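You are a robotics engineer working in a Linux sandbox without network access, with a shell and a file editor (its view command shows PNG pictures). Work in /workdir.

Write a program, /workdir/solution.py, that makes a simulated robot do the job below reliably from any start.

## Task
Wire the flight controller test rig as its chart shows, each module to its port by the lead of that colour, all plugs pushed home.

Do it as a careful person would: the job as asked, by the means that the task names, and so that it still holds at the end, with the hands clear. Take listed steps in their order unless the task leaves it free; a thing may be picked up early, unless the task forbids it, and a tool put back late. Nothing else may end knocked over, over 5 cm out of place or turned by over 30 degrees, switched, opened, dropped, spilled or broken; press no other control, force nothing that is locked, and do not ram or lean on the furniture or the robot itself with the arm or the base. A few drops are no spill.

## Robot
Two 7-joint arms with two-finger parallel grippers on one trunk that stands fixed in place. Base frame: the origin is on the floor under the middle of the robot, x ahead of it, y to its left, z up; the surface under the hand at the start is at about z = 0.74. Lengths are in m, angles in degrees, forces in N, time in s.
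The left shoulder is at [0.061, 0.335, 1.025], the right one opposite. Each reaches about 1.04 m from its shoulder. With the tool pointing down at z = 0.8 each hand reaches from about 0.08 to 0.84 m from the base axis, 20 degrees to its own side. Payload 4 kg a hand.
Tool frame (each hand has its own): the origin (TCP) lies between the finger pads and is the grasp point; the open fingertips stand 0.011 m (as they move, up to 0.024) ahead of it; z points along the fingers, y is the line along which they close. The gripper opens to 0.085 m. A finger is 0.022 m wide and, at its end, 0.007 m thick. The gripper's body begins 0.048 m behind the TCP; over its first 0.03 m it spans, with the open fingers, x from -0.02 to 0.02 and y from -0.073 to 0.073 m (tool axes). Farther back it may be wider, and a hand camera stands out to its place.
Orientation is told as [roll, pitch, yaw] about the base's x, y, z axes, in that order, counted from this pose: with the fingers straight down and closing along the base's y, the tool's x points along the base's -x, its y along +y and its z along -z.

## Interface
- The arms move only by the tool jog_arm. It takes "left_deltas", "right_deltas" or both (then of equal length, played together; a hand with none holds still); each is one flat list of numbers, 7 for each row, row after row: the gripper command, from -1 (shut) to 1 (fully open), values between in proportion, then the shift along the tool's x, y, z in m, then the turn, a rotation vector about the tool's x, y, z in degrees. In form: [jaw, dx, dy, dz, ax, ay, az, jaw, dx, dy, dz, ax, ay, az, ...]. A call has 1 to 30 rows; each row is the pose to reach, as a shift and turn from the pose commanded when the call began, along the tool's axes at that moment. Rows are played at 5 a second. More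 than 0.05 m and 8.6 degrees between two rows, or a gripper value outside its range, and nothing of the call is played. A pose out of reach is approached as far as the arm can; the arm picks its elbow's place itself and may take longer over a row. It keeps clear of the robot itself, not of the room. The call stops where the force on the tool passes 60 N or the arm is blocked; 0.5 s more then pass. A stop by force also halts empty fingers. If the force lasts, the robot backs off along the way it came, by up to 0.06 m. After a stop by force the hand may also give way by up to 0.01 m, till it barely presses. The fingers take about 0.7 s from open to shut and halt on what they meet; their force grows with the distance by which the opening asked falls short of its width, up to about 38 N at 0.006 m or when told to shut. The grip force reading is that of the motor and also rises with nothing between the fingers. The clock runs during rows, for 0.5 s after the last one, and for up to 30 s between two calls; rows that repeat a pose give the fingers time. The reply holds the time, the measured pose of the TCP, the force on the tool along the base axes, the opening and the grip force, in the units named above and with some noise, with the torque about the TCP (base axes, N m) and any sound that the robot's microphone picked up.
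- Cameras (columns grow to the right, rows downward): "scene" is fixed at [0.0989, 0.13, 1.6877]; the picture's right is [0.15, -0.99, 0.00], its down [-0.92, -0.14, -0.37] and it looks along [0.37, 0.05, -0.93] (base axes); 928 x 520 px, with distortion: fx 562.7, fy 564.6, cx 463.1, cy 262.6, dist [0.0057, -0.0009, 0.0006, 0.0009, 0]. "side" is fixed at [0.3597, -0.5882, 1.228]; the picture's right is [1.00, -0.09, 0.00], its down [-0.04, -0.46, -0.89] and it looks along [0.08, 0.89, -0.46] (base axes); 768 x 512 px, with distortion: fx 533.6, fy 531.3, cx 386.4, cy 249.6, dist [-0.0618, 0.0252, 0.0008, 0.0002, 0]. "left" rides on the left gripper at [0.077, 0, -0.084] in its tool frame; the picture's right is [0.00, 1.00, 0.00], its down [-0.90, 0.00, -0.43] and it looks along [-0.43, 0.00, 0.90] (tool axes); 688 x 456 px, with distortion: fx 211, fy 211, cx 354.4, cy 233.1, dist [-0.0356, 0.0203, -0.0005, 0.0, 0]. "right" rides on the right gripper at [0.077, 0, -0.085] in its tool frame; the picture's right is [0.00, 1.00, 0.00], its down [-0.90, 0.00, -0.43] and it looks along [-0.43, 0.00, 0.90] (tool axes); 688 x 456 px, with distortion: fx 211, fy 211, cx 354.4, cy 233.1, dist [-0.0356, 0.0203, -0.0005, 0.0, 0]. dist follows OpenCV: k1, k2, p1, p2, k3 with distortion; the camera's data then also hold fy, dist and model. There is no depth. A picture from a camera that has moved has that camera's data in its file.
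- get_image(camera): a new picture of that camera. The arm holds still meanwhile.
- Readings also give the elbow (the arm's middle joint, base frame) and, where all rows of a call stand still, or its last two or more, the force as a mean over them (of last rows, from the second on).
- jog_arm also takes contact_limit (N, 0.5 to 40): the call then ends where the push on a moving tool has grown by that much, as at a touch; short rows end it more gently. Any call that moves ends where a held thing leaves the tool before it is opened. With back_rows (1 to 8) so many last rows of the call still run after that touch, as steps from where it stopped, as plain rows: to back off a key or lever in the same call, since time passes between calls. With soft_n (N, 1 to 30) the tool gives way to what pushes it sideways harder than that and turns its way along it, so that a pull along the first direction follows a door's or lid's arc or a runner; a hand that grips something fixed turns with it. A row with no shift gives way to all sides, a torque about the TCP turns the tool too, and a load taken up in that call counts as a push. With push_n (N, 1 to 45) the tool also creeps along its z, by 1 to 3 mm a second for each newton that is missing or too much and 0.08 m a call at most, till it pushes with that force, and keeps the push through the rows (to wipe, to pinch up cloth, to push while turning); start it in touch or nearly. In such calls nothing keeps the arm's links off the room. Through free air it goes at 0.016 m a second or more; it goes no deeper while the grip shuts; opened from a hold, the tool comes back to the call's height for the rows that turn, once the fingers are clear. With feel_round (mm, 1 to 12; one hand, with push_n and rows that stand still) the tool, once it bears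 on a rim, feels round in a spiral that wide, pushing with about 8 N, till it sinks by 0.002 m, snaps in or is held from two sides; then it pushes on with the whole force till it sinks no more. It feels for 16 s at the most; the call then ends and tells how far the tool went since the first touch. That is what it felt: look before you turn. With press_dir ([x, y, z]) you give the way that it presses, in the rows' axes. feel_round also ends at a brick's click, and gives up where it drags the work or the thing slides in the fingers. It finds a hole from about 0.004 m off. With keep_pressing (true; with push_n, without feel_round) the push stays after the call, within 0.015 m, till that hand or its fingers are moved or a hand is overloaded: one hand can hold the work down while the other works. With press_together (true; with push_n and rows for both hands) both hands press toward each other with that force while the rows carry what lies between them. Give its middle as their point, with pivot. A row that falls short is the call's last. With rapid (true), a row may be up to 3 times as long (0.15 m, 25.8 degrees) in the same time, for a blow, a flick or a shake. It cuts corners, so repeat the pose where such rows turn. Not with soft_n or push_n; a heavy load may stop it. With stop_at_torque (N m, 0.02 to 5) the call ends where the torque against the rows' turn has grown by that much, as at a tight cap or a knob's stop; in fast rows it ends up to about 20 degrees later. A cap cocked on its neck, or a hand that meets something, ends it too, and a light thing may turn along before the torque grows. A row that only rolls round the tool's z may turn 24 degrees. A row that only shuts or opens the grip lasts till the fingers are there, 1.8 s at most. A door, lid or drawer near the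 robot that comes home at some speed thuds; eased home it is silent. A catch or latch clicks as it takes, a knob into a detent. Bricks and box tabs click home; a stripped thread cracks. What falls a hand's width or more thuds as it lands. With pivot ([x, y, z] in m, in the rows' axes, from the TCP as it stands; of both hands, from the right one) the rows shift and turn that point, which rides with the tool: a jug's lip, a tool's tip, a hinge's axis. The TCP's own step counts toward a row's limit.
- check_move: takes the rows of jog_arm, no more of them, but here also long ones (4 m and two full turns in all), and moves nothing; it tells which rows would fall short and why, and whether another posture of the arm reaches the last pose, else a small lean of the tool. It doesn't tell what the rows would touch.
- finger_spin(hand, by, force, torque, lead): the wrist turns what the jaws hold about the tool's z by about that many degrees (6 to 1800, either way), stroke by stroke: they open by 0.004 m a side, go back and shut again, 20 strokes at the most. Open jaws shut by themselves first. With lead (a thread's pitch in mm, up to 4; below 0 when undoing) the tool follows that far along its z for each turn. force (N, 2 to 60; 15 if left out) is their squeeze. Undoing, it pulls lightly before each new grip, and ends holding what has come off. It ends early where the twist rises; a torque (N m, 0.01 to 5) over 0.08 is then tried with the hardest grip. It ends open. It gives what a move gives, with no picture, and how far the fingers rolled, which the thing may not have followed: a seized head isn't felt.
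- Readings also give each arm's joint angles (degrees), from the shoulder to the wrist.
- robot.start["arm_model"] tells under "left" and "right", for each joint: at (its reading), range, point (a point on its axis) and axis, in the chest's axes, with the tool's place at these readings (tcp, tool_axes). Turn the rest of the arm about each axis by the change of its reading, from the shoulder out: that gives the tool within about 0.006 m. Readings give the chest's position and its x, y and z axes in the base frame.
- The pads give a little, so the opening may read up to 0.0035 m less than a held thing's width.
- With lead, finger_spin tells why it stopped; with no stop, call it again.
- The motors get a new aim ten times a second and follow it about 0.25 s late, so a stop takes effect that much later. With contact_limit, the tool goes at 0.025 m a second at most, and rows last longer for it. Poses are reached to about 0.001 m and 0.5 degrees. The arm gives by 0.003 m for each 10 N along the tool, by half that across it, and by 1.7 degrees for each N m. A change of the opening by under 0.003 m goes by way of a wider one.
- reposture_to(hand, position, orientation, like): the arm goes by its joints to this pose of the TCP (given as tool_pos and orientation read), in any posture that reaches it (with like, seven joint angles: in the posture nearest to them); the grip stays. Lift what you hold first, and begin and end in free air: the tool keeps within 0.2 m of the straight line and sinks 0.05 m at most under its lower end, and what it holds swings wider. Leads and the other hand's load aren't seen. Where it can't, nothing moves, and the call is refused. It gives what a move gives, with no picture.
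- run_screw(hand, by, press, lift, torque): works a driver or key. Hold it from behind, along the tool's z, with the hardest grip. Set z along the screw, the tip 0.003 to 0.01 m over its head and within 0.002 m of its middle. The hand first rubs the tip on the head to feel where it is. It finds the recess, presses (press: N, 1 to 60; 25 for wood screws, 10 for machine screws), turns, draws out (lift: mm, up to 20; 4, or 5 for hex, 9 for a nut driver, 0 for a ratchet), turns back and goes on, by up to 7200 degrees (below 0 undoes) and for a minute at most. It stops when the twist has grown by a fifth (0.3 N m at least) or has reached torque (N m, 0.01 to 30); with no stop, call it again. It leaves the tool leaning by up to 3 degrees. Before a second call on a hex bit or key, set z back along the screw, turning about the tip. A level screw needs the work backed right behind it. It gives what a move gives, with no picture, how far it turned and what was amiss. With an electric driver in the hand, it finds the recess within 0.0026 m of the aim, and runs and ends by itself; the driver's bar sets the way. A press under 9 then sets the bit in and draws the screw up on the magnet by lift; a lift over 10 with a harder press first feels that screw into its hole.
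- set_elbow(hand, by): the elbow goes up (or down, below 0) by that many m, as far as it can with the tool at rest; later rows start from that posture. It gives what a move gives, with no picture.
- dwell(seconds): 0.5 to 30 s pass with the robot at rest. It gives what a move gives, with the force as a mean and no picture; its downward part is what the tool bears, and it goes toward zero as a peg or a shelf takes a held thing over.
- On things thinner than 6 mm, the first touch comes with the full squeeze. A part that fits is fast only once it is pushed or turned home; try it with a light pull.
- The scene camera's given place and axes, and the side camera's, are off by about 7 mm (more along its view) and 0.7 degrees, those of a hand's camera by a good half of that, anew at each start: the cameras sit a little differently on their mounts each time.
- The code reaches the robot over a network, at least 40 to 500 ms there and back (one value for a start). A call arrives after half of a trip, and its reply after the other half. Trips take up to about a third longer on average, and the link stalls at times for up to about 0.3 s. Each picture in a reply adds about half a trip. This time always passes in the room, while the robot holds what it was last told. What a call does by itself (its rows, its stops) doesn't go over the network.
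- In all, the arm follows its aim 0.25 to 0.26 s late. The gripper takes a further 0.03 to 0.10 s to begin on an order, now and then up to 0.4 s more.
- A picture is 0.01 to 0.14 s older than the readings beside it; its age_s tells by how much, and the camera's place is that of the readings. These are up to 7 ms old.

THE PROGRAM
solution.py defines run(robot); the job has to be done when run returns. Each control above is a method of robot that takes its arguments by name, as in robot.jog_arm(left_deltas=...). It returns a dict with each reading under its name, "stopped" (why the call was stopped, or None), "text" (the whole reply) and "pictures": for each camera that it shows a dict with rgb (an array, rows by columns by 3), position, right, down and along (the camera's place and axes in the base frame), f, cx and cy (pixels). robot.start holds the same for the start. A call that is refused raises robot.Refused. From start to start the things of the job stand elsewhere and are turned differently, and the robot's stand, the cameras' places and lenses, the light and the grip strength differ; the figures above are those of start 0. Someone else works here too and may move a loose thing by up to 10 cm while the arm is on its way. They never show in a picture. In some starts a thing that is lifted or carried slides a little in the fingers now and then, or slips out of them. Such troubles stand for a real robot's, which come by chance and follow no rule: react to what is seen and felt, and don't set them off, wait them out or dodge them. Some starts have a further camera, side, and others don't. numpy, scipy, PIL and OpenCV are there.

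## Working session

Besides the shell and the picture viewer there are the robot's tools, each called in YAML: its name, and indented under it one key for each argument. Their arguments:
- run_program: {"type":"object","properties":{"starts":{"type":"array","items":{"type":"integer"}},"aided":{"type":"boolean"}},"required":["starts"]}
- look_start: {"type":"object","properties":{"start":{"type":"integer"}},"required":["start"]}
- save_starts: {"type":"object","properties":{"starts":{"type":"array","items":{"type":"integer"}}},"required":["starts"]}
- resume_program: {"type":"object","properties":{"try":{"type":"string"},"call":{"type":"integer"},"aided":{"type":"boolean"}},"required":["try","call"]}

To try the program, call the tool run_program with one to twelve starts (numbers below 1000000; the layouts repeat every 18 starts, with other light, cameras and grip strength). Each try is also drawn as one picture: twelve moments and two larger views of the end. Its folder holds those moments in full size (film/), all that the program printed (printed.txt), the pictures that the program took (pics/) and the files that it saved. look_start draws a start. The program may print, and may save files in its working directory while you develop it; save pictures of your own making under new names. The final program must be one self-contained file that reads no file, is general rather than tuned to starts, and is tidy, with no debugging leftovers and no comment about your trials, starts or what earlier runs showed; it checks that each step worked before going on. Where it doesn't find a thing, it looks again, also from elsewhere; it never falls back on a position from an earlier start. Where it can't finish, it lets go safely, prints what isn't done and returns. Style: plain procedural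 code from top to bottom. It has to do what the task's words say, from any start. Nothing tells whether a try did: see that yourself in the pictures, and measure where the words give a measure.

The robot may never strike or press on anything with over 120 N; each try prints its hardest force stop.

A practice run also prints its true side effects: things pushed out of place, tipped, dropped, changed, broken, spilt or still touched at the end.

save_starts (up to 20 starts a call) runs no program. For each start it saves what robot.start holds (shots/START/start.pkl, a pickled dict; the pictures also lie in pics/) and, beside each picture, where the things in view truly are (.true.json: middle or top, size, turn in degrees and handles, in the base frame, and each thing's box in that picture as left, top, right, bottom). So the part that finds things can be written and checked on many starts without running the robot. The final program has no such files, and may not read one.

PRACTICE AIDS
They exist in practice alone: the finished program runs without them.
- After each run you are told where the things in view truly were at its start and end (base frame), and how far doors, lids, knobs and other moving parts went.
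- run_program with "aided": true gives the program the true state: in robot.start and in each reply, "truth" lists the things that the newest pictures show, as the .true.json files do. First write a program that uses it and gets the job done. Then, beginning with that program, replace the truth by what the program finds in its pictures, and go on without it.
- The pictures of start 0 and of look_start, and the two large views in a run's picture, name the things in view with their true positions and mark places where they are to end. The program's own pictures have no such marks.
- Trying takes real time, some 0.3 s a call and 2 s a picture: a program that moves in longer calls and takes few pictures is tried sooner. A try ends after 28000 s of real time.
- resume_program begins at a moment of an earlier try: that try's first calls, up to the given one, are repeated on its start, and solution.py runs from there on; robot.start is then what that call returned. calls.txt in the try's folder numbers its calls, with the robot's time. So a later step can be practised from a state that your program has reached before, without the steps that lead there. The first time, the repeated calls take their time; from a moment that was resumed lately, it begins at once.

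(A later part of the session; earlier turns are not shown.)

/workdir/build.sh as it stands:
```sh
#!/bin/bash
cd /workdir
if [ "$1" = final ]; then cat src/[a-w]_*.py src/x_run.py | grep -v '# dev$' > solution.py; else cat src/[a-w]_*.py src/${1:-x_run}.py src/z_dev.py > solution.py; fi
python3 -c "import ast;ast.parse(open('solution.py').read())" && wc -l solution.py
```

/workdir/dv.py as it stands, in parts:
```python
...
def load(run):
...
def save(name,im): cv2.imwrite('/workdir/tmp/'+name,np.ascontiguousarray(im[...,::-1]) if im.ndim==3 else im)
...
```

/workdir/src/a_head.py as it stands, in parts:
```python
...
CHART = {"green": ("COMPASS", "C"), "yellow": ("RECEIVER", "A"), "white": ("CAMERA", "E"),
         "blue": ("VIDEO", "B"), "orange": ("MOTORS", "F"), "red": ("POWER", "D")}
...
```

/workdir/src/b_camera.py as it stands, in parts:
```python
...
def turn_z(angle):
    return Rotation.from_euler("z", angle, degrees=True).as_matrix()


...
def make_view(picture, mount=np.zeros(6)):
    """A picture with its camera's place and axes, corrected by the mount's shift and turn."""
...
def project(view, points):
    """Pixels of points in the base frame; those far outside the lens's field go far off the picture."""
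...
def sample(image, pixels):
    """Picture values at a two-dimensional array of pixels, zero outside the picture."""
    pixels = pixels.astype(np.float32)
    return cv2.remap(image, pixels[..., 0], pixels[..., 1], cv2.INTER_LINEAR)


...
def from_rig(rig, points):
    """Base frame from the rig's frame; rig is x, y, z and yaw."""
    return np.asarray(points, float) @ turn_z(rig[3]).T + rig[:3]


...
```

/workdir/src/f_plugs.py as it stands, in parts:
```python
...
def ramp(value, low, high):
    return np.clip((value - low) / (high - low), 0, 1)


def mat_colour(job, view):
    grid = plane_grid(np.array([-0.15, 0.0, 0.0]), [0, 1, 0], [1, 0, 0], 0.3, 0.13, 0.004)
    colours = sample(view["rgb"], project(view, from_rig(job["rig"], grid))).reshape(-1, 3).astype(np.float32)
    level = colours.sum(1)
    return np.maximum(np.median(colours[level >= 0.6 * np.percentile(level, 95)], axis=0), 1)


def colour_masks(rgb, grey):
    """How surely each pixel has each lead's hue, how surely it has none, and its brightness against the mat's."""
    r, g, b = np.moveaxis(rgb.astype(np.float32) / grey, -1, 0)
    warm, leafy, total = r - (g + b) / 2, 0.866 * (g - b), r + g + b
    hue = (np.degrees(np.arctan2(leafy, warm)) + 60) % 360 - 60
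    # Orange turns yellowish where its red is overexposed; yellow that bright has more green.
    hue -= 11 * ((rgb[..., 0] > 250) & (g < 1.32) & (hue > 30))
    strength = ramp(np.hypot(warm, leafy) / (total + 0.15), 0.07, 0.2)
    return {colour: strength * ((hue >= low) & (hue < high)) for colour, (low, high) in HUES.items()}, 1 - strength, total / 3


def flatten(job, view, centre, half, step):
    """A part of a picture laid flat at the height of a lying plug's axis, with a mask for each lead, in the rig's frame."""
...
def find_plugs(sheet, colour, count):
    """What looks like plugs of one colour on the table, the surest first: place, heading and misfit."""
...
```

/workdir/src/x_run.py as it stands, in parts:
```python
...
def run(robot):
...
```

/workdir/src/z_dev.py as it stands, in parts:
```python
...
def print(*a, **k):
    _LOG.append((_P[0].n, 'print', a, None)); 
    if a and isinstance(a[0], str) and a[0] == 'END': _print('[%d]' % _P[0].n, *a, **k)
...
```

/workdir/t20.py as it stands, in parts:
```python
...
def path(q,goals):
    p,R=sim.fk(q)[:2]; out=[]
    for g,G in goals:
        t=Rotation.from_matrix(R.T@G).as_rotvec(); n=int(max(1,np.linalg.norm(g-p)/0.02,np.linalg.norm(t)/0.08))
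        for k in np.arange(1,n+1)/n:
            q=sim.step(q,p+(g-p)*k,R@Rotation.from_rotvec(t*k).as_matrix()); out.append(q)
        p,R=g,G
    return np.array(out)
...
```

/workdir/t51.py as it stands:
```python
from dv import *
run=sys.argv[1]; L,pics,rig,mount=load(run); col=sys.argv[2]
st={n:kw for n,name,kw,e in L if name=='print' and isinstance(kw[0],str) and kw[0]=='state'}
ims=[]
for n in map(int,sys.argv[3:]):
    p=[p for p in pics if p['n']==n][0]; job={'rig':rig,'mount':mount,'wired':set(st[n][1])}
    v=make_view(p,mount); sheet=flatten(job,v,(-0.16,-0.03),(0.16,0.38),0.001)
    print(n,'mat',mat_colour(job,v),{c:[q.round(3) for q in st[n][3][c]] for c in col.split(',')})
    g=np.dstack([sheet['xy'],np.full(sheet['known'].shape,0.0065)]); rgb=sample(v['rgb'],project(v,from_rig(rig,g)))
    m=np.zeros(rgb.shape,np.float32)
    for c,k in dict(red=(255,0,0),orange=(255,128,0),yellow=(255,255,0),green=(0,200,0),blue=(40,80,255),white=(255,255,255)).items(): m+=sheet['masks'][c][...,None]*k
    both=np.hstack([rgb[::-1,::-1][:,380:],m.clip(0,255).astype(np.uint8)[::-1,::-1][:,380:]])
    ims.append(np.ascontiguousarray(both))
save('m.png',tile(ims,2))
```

View /workdir/tmp/m.png

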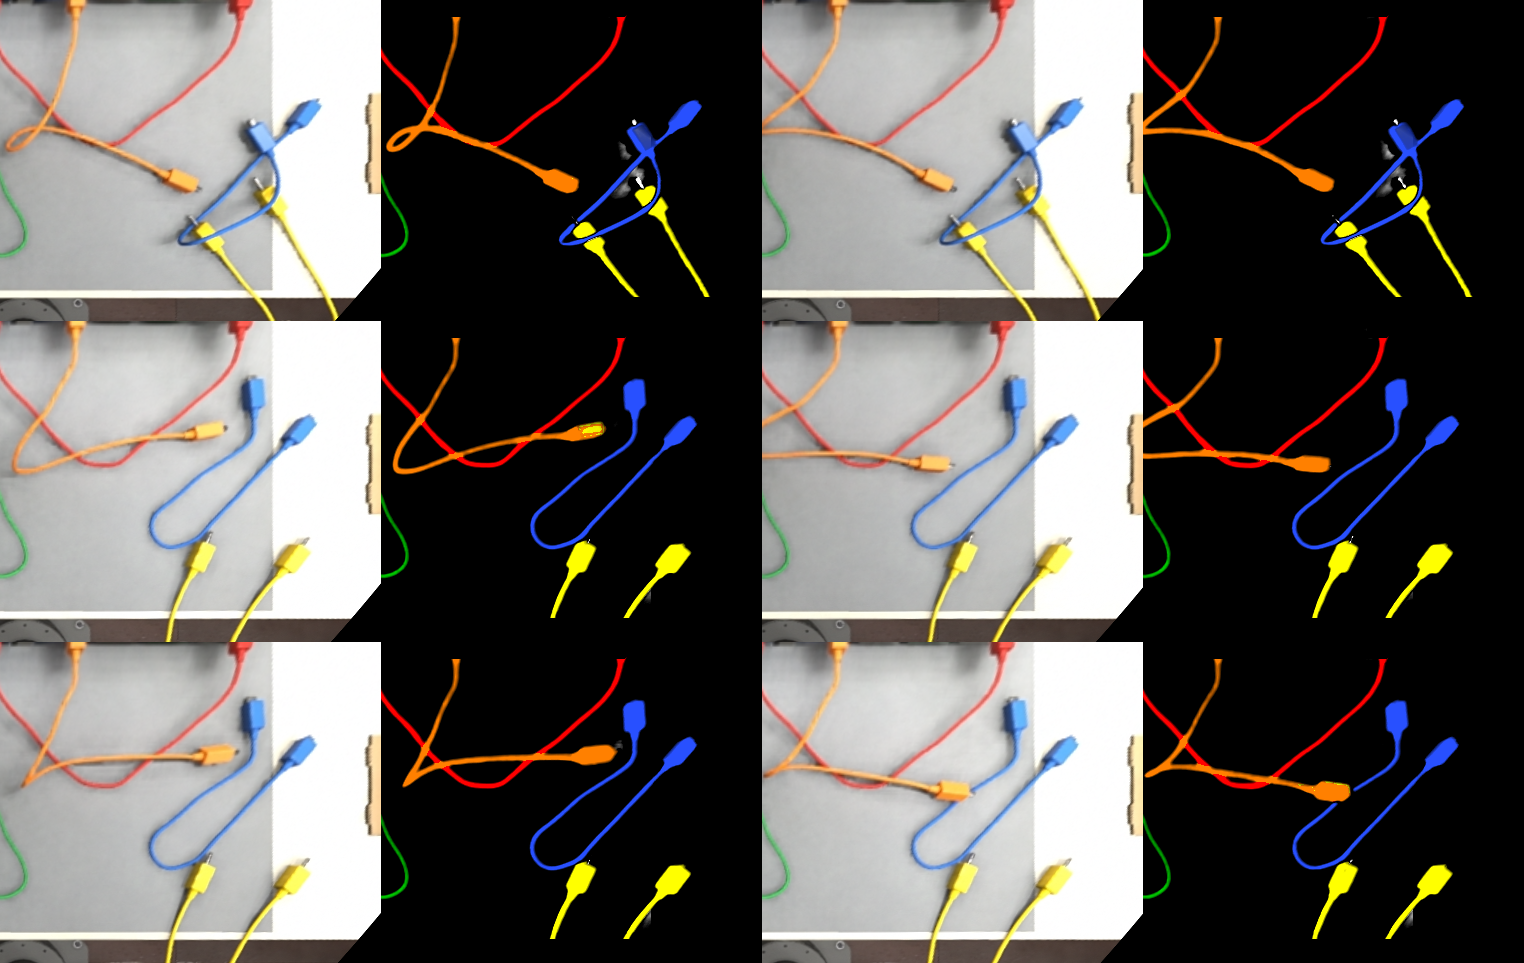

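```bash
cd /workdir && cat > t58.py <<'E'
from dv import *
L,pics,rig,mount=load('022_start110')
st={n:kw for n,name,kw,e in L if name=='print' and isinstance(kw[0],str) and kw[0]=='state'}
for n in (284,455,358):
    p=[p for p in pics if p['n']==n][0]; job={'rig':rig,'mount':mount,'wired':set(st[n][1])}
    v=make_view(p,mount); grey=mat_colour(job,v)
    for col in ('orange','yellow'):
      for q in st[n][3][col]:
        pts=np.array([[*(q[:2]+a*turn_z(q[2])[:2,0]),0.013] for a in (-0.008,-0.004,0,0.004,0.008)])
        rgb=sample(v['rgb'],project(v,from_rig(rig,pts[None])))[0]
        r,g,b=(rgb/grey).T
        print(n,col,grey,rgb.tolist(),np.degrees(np.arctan2(.866*(g-b),r-(g+b)/2)).round(),g.round(2))
E
python3 t58.py
```

```text
284 orange [178. 178. 176.] [[255, 188, 78], [239, 165, 68], [255, 230, 119], [255, 230, 117], [255, 232, 120]] [38. 34. 50. 50. 51.] [1.06 0.93 1.29 1.29 1.3 ]
284 yellow [178. 178. 176.] [[254, 254, 104], [255, 255, 106], [255, 255, 107], [254, 254, 107], [255, 255, 108]] [60. 60. 60. 60. 60.] [1.43 1.43 1.43 1.43 1.43]
284 yellow [178. 178. 176.] [[255, 255, 108], [255, 255, 106], [255, 255, 109], [255, 255, 110], [254, 255, 110]] [60. 60. 60. 60. 60.] [1.43 1.43 1.43 1.43 1.43]
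455 orange [182. 182. 180.] [[255, 214, 100], [255, 221, 103], [255, 215, 98], [255, 218, 101], [255, 212, 96]] [45. 48. 46. 47. 45.] [1.18 1.21 1.18 1.2  1.16]
455 yellow [182. 182. 180.] [[254, 255, 101], [254, 253, 103], [254, 254, 105], [255, 255, 109], [255, 255, 111]] [60. 60. 60. 60. 60.] [1.4  1.39 1.4  1.4  1.4 ]
455 yellow [182. 182. 180.] [[255, 254, 107], [253, 253, 109], [254, 254, 111], [254, 254, 111], [255, 255, 113]] [60. 60. 60. 60. 60.] [1.4  1.39 1.4  1.4  1.4 ]
358 orange [166. 167. 164.] [[230, 132, 39], [254, 176, 78], [255, 204, 99], [254, 203, 98], [255, 206, 101]] [29. 33. 41. 41. 41.] [0.79 1.05 1.22 1.22 1.23]
358 yellow [166. 167. 164.] [[255, 254, 92], [255, 255, 94], [254, 254, 96], [255, 254, 99], [255, 255, 101]] [59. 60. 60. 59. 60.] [1.52 1.53 1.52 1.52 1.53]
358 yellow [166. 167. 164.] [[255, 254, 98], [255, 254, 100], [254, 254, 100], [255, 255, 101], [255, 255, 102]] [59. 59. 60. 60. 59.] [1.52 1.52 1.52 1.53 1.53]
```

```bash
cd /workdir && cat > t59.py <<'E'
from dv import *
import sys
from multiprocessing import Pool
def one(run):
    out=[]
    try: L,pics,rig,mount=load(run)
    except Exception as e: return out
    st={n:kw for n,name,kw,e in L if name=='print' and isinstance(kw[0],str) and kw[0]=='state'}
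    for p in pics:
        n=p['n']
        if n not in st or p['cam']!='left': continue
        job={'rig':rig,'mount':mount,'wired':set(st[n][1])}
        v=make_view(p,mount); grey=mat_colour(job,v)
        for k,col in enumerate(('orange','yellow','red')):
          for q in st[n][3][col]:
            if q[3]>(0.25 if col=='orange' else 0.08): continue
            pts=np.array([[*(q[:2]+a*turn_z(q[2])[:2,0]),0.013] for a in (-0.006,0,0.006)])
            rgb=sample(v['rgb'],project(v,from_rig(rig,pts[None])))[0]
            for c in rgb: out.append([int(run.split('start')[1]),n,k,*c,*grey])
    return out
runs=[os.path.basename(d) for d in sorted(glob.glob('runs/0*_start*')) if int(os.path.basename(d)[:3])>=14]
with Pool(4) as P: D=np.array(sum(P.map(one,runs),[]))
np.save('tmp/col.npy',D); print(D.shape)
E
nproc; time python3 t59.py
cat > t60.py <<'E'
import numpy as np, cv2
D=np.load('tmp/col.npy'); im=np.zeros((700,1400,3),np.uint8)+30
C=[(0,128,255),(0,255,255),(0,0,255)]
for s,n,k,R,G,B,gr,gg,gb in D:
    r,g,b=R/gr,G/gg,B/gb
    hue=np.degrees(np.arctan2(.866*(g-b),r-(g+b)/2))
    if R>250:
        cv2.circle(im,(int(G*2.6),int(690-B*3.5)),2,C[int(k)],-1)
    cv2.circle(im,(700+int(R*2.6),int(600-hue*8)),1,C[int(k)],-1)
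for h in range(0,70,10): cv2.putText(im,str(h),(700,600-h*8),0,0.5,(255,255,255))
for h in range(0,200,25): cv2.putText(im,str(h),(0,690-int(h*3.5)),0,0.5,(255,255,255))
for h in range(50,260,25): cv2.putText(im,str(h),(int(h*2.6),695),0,0.5,(255,255,255)); cv2.putText(im,str(h),(700+int(h*2.6),695),0,0.5,(255,255,255))
cv2.imwrite('tmp/m.png',im)
E
python3 t60.py
```

```text
2
(10551, 9)
real	0m20.142s
user	0m35.520s
sys	0m3.227s
```

View /workdir/tmp/m.png

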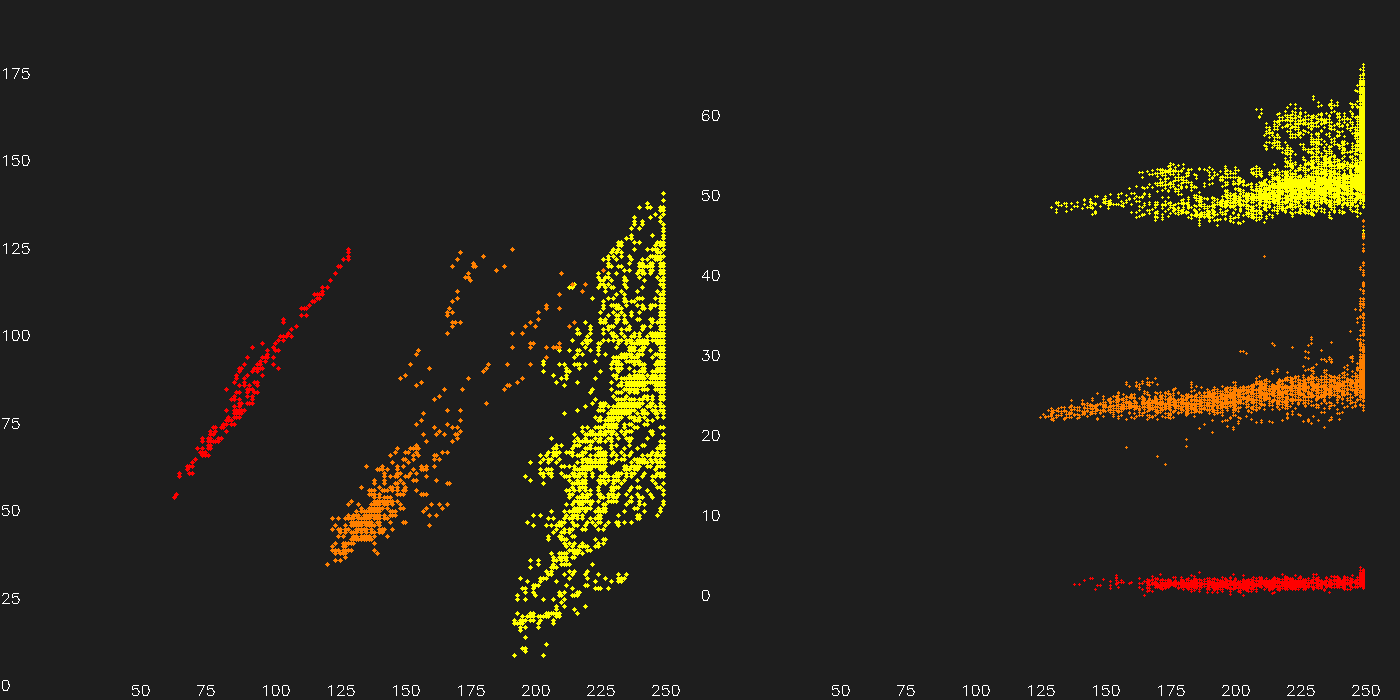

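```bash
cd /workdir && cat > t60.py <<'E'
import numpy as np, cv2
D=np.load('tmp/col.npy'); im=np.zeros((700,1400,3),np.uint8)+30
C=[(0,128,255),(0,255,255),(0,0,255)]
bad={}
for s,n,k,R,G,B,gr,gg,gb in D:
    r,g,b=R/gr,G/gg,B/gb
    hue=np.degrees(np.arctan2(.866*(g-b),r-(g+b)/2))
    if R>250 and k<2:
        cv2.circle(im,(int(g*280),int(690-b*500)),2,C[int(k)],-1)
        cv2.circle(im,(700+int(g*280),int(690-hue*10)),2,C[int(k)],-1)
        if k==1 and g<1.4: bad.setdefault(int(s),[]).append((round(g,2),round(hue),int(gg)))
for h in range(0,70,10): cv2.putText(im,str(h),(700,690-h*10),0,0.5,(255,255,255))
for h in np.arange(0,1.4,.2): cv2.putText(im,'%.1f'%h,(0,690-int(h*500)),0,0.5,(255,255,255))
for h in np.arange(0.4,2.5,.2): cv2.putText(im,'%.1f'%h,(int(h*280),695),0,0.5,(255,255,255)); cv2.putText(im,'%.1f'%h,(700+int(h*280),695),0,0.5,(255,255,255))
cv2.imwrite('tmp/m.png',im)
for s in bad: print(s,len(bad[s]),sorted(bad[s])[:4])
print('mat max',np.sort(D[:,7])[-5:],np.percentile(D[:,7],[1,50,99]))
E
python3 t60.py
```

```text
24 30 [(np.float64(1.32), 51, 161), (np.float64(1.33), 51, 162), (np.float64(1.33), 51, 162), (np.float64(1.33), 52, 165)]
56 1 [(np.float64(1.39), 52, 156)]
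110 8 [(np.float64(1.29), 45, 170), (np.float64(1.29), 46, 170), (np.float64(1.3), 46, 170), (np.float64(1.4), 60, 182)]
mat max [183. 183. 183. 183. 183.] [ 90. 126. 180.]
```

View /workdir/tmp/m.png

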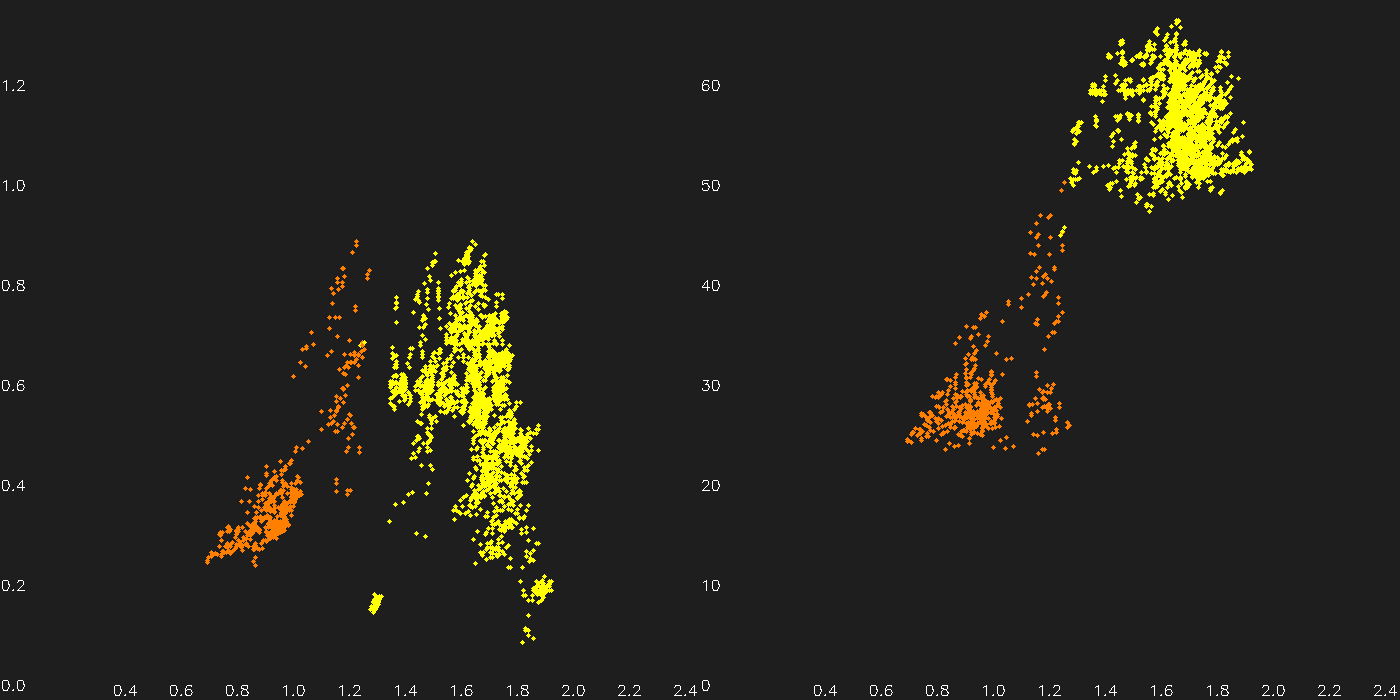

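```bash
cd /workdir && python3 - <<'E'
s=open('src/f_plugs.py').read()
old=s[s.index("    # Orange turns yellowish"):s.index("    strength = ramp(np.hypot")]
new='''    # Orange turns yellowish where its red is overexposed; yellow that bright has more green or less blue.
    washed_out = (rgb[..., 0] > 250) & (rgb[..., 1] < 245) & (g < 1.35) & (b > 0.3)
    hue = np.where(washed_out, np.minimum(hue, 30), hue)
'''
open('src/f_plugs.py','w').write(s.replace(old,new))
E
python3 t51.py 022_start110 orange 167 216 284 455 >/dev/null; cp tmp/m.png tmp/m1.png
cat > t61.py <<'E'
# old recorded plug fits against fits with the present masks
from dv import *
from multiprocessing import Pool
def one(run):
    out=[]
    L,pics,rig,mount=load(run)
    st={n:kw for n,name,kw,e in L if name=='print' and isinstance(kw[0],str) and kw[0]=='state'}
    for p in [p for p in pics if p['n'] in st and p['cam']=='left'][::2]:
        n=p['n']; job={'rig':rig,'mount':mount,'wired':set(st[n][1])}
        v=make_view(p,mount)
        if mat_colour(job,v)[1]<135: continue
        sheet=flatten(job,v,(-0.16,-0.03),(0.16,0.38),0.001)
        for col in ('orange','yellow'):
            new=find_plugs(sheet,col,len(set(CHART[col])-job['wired'])); old=st[n][3][col]
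            a=sorted(round(q[3],2) for q in old); b=sorted(round(q[3],2) for q in new)
            out.append((run,n,col,a,b, len(a)!=len(b) or any(abs(x-y)>0.03 for x,y in zip(a,b))))
    return out
runs=[os.path.basename(d) for d in sorted(glob.glob('runs/0*_start*')) if int(os.path.basename(d)[:3])>=17]
with Pool(2) as P: D=sum(P.map(one,runs),[])
print(len(D))
for d in D:
    if d[-1]: print(d[:3],[float(x) for x in d[3]],[float(x) for x in d[4]])
E
time OMP_NUM_THREADS=1 python3 t61.py
```

```text
382
('018_start70', 23, 'orange') [0.05, 0.27] [0.03, 0.03]
('022_start110', 98, 'yellow') [0.18, 0.38] [0.31, 0.39]
('022_start110', 137, 'yellow') [0.17, 0.4] [0.33, 0.45]
('022_start110', 191, 'orange') [0.17] [0.03]
('022_start110', 191, 'yellow') [0.07, 0.33] [0.33, 0.4]
('022_start110', 239, 'orange') [0.22] [0.02]
('022_start110', 239, 'yellow') [0.09, 0.16] [0.32, 0.4]
('022_start110', 284, 'orange') [0.15] [0.06]
('022_start110', 333, 'orange') [0.17] [0.02]
('022_start110', 382, 'orange') [0.13] [0.03]
('022_start110', 430, 'orange') [0.14] [0.04]
('022_start110', 477, 'orange') [0.22] [0.04]
('022_start110', 526, 'orange') [0.16] [0.03]
('022_start110', 574, 'orange') [0.11] [0.02]
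('022_start92', 154, 'orange') [0.21] [0.02]
('022_start92', 154, 'yellow') [0.02, 0.09] [0.02, 0.34]
real	0m43.458s
user	1m18.858s
sys	0m5.121s
```

View /workdir/tmp/m1.png

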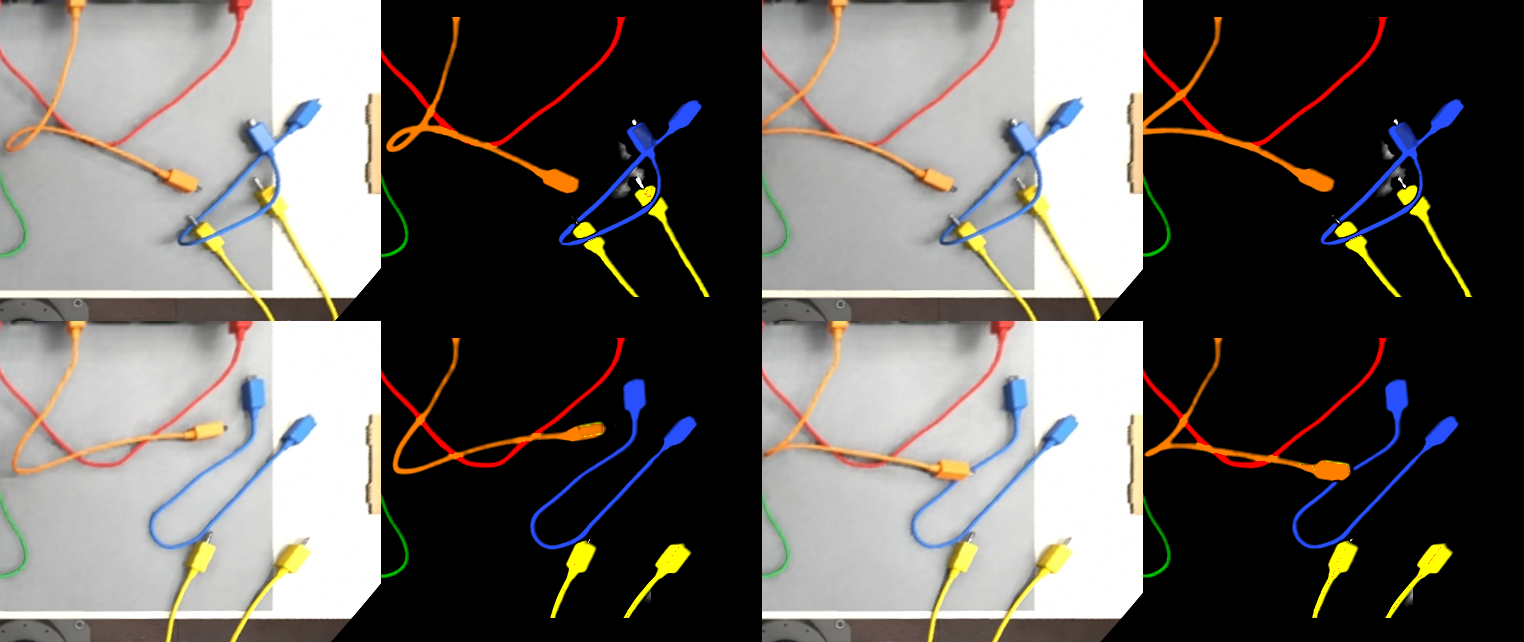

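```bash
cd /workdir && cat > t62.py <<'E'
from dv import *
for run,ns in (('022_start110',(98,137,167,239)),('022_start92',(154,))):
  L,pics,rig,mount=load(run)
  st={n:kw for n,name,kw,e in L if name=='print' and isinstance(kw[0],str) and kw[0]=='state'}
  for n in ns:
    p=[p for p in pics if p['n']==n][0]; job={'rig':rig,'mount':mount,'wired':set(st[n][1])}
    v=make_view(p,mount); sheet=flatten(job,v,(-0.16,-0.03),(0.16,0.38),0.001)
    print(n,'old',[q.round(3) for q in st[n][3]['yellow']],'orange',[q.round(3) for q in st[n][3]['orange']]); print('    new',[q.round(3) for q in find_plugs(sheet,'yellow',2)])
E
python3 t62.py; python3 t51.py 022_start110 orange 98 137 >/dev/null; cp tmp/m.png tmp/m1.png
```

```text
98 old [array([-0.2  , -0.297, 37.795,  0.176]), array([ -0.23 ,  -0.226, 122.756,   0.385])] orange [array([-0.128,  0.124,  3.318,  0.028]), array([-0.13 ,  0.166,  3.536,  0.03 ])]
    new [array([ -0.194,  -0.291, 125.049,   0.313]), array([ -0.23 ,  -0.226, 122.207,   0.388])]
137 old [array([-0.2  , -0.298, 37.922,  0.17 ]), array([-0.226, -0.228, 37.345,  0.4  ])] orange [array([-0.128,  0.124,  3.511,  0.024]), array([-0.13 ,  0.166,  3.294,  0.032])]
    new [array([ -0.194,  -0.291, 125.87 ,   0.328]), array([  -0.243,   -0.241, -142.953,    0.446])]
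167 old [array([  -0.181,   -0.208, -112.541,    0.094]), array([-0.201, -0.298, 37.457,  0.168])] orange [array([  -0.18 ,   -0.199, -123.366,    0.243])]
    new [array([ -0.194,  -0.291, 126.401,   0.329]), array([-0.224, -0.228, 29.578,  0.375])]
239 old [array([  -0.153,   -0.19 , -101.638,    0.094]), array([-0.2  , -0.297, 37.906,  0.164])] orange [array([-0.152, -0.179, 73.834,  0.224])]
    new [array([ -0.193,  -0.291, 125.578,   0.325]), array([-0.226, -0.228, 38.342,  0.405])]
154 old [array([-0.235, -0.209, 45.906,  0.017]), array([ -0.13 ,  -0.242, -71.263,   0.088])] orange [array([ -0.132,  -0.234, 113.248,   0.214])]
    new [array([-0.235, -0.209, 45.955,  0.017]), array([ -0.184,  -0.261, 109.401,   0.335])]
```

View /workdir/tmp/m1.png

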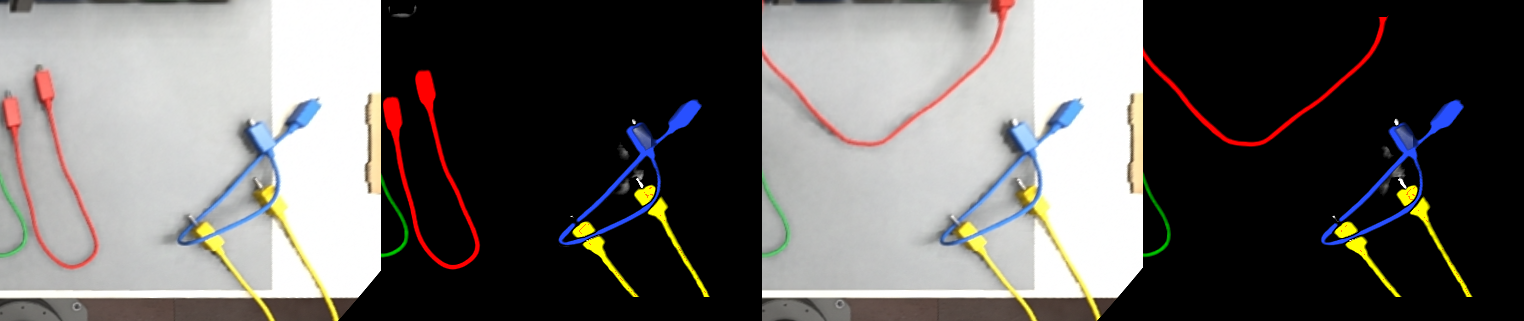

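```bash
cd /workdir && python3 - <<'E'
import numpy as np
D=np.load('tmp/col.npy'); r,g,b=(D[:,3:6]/D[:,6:9]).T
hue=np.degrees(np.arctan2(.866*(g-b),r-(g+b)/2))
m=(D[:,2]==0)&(hue>37)&(D[:,3]>250); print(np.sort(b[m]).round(2))
E
sed -i 's/(g < 1.35) \& (b > 0.3)/(g < 1.35) \& (b > 0.45)/' src/f_plugs.py; grep -n "washed" src/f_plugs.py; python3 t62.py; OMP_NUM_THREADS=1 python3 t61.py
```

```text
[0.32 0.33 0.36 0.36 0.5  0.5  0.52 0.52 0.53 0.53 0.53 0.54 0.54 0.55
 0.56 0.56 0.56 0.56 0.57 0.57 0.58 0.58 0.59 0.6  0.6  0.62 0.63 0.63
 0.64 0.64 0.65 0.65 0.65 0.65 0.65 0.66 0.66 0.67 0.67 0.67 0.67 0.68
 0.68 0.69 0.69 0.69 0.7  0.7 ]
22:    washed_out = (rgb[..., 0] > 250) & (rgb[..., 1] < 245) & (g < 1.35) & (b > 0.45)
23:    hue = np.where(washed_out, np.minimum(hue, 30), hue)
98 old [array([-0.2  , -0.297, 37.795,  0.176]), array([ -0.23 ,  -0.226, 122.756,   0.385])] orange [array([-0.128,  0.124,  3.318,  0.028]), array([-0.13 ,  0.166,  3.536,  0.03 ])]
    new [array([-0.2  , -0.297, 37.746,  0.177]), array([ -0.23 ,  -0.226, 122.82 ,   0.384])]
137 old [array([-0.2  , -0.298, 37.922,  0.17 ]), array([-0.226, -0.228, 37.345,  0.4  ])] orange [array([-0.128,  0.124,  3.511,  0.024]), array([-0.13 ,  0.166,  3.294,  0.032])]
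    new [array([-0.2  , -0.298, 38.087,  0.171]), array([-0.226, -0.228, 37.125,  0.401])]
167 old [array([  -0.181,   -0.208, -112.541,    0.094]), array([-0.201, -0.298, 37.457,  0.168])] orange [array([  -0.18 ,   -0.199, -123.366,    0.243])]
    new [array([-0.201, -0.298, 37.311,  0.169]), array([-0.224, -0.228, 30.009,  0.375])]
239 old [array([  -0.153,   -0.19 , -101.638,    0.094]), array([-0.2  , -0.297, 37.906,  0.164])] orange [array([-0.152, -0.179, 73.834,  0.224])]
    new [array([-0.2  , -0.298, 37.753,  0.165]), array([-0.226, -0.228, 38.421,  0.404])]
154 old [array([-0.235, -0.209, 45.906,  0.017]), array([ -0.13 ,  -0.242, -71.263,   0.088])] orange [array([ -0.132,  -0.234, 113.248,   0.214])]
    new [array([-0.235, -0.209, 45.955,  0.017]), array([ -0.184,  -0.261, 109.401,   0.335])]
382
('018_start70', 23, 'orange') [0.05, 0.27] [0.03, 0.03]
('022_start110', 191, 'orange') [0.17] [0.03]
('022_start110', 191, 'yellow') [0.07, 0.33] [0.33, 0.4]
('022_start110', 239, 'orange') [0.22] [0.02]
('022_start110', 239, 'yellow') [0.09, 0.16] [0.17, 0.4]
('022_start110', 284, 'orange') [0.15] [0.06]
('022_start110', 333, 'orange') [0.17] [0.02]
('022_start110', 382, 'orange') [0.13] [0.03]
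('022_start110', 430, 'orange') [0.14] [0.04]
('022_start110', 477, 'orange') [0.22] [0.04]
('022_start110', 526, 'orange') [0.16] [0.03]
('022_start110', 574, 'orange') [0.11] [0.02]
('022_start92', 154, 'orange') [0.21] [0.02]
('022_start92', 154, 'yellow') [0.02, 0.09] [0.02, 0.34]
```

```bash
cd /workdir && ./build.sh && mkdir -p old/v023 && cp src/*.py old/v023/
```

```text
1319 solution.py
```

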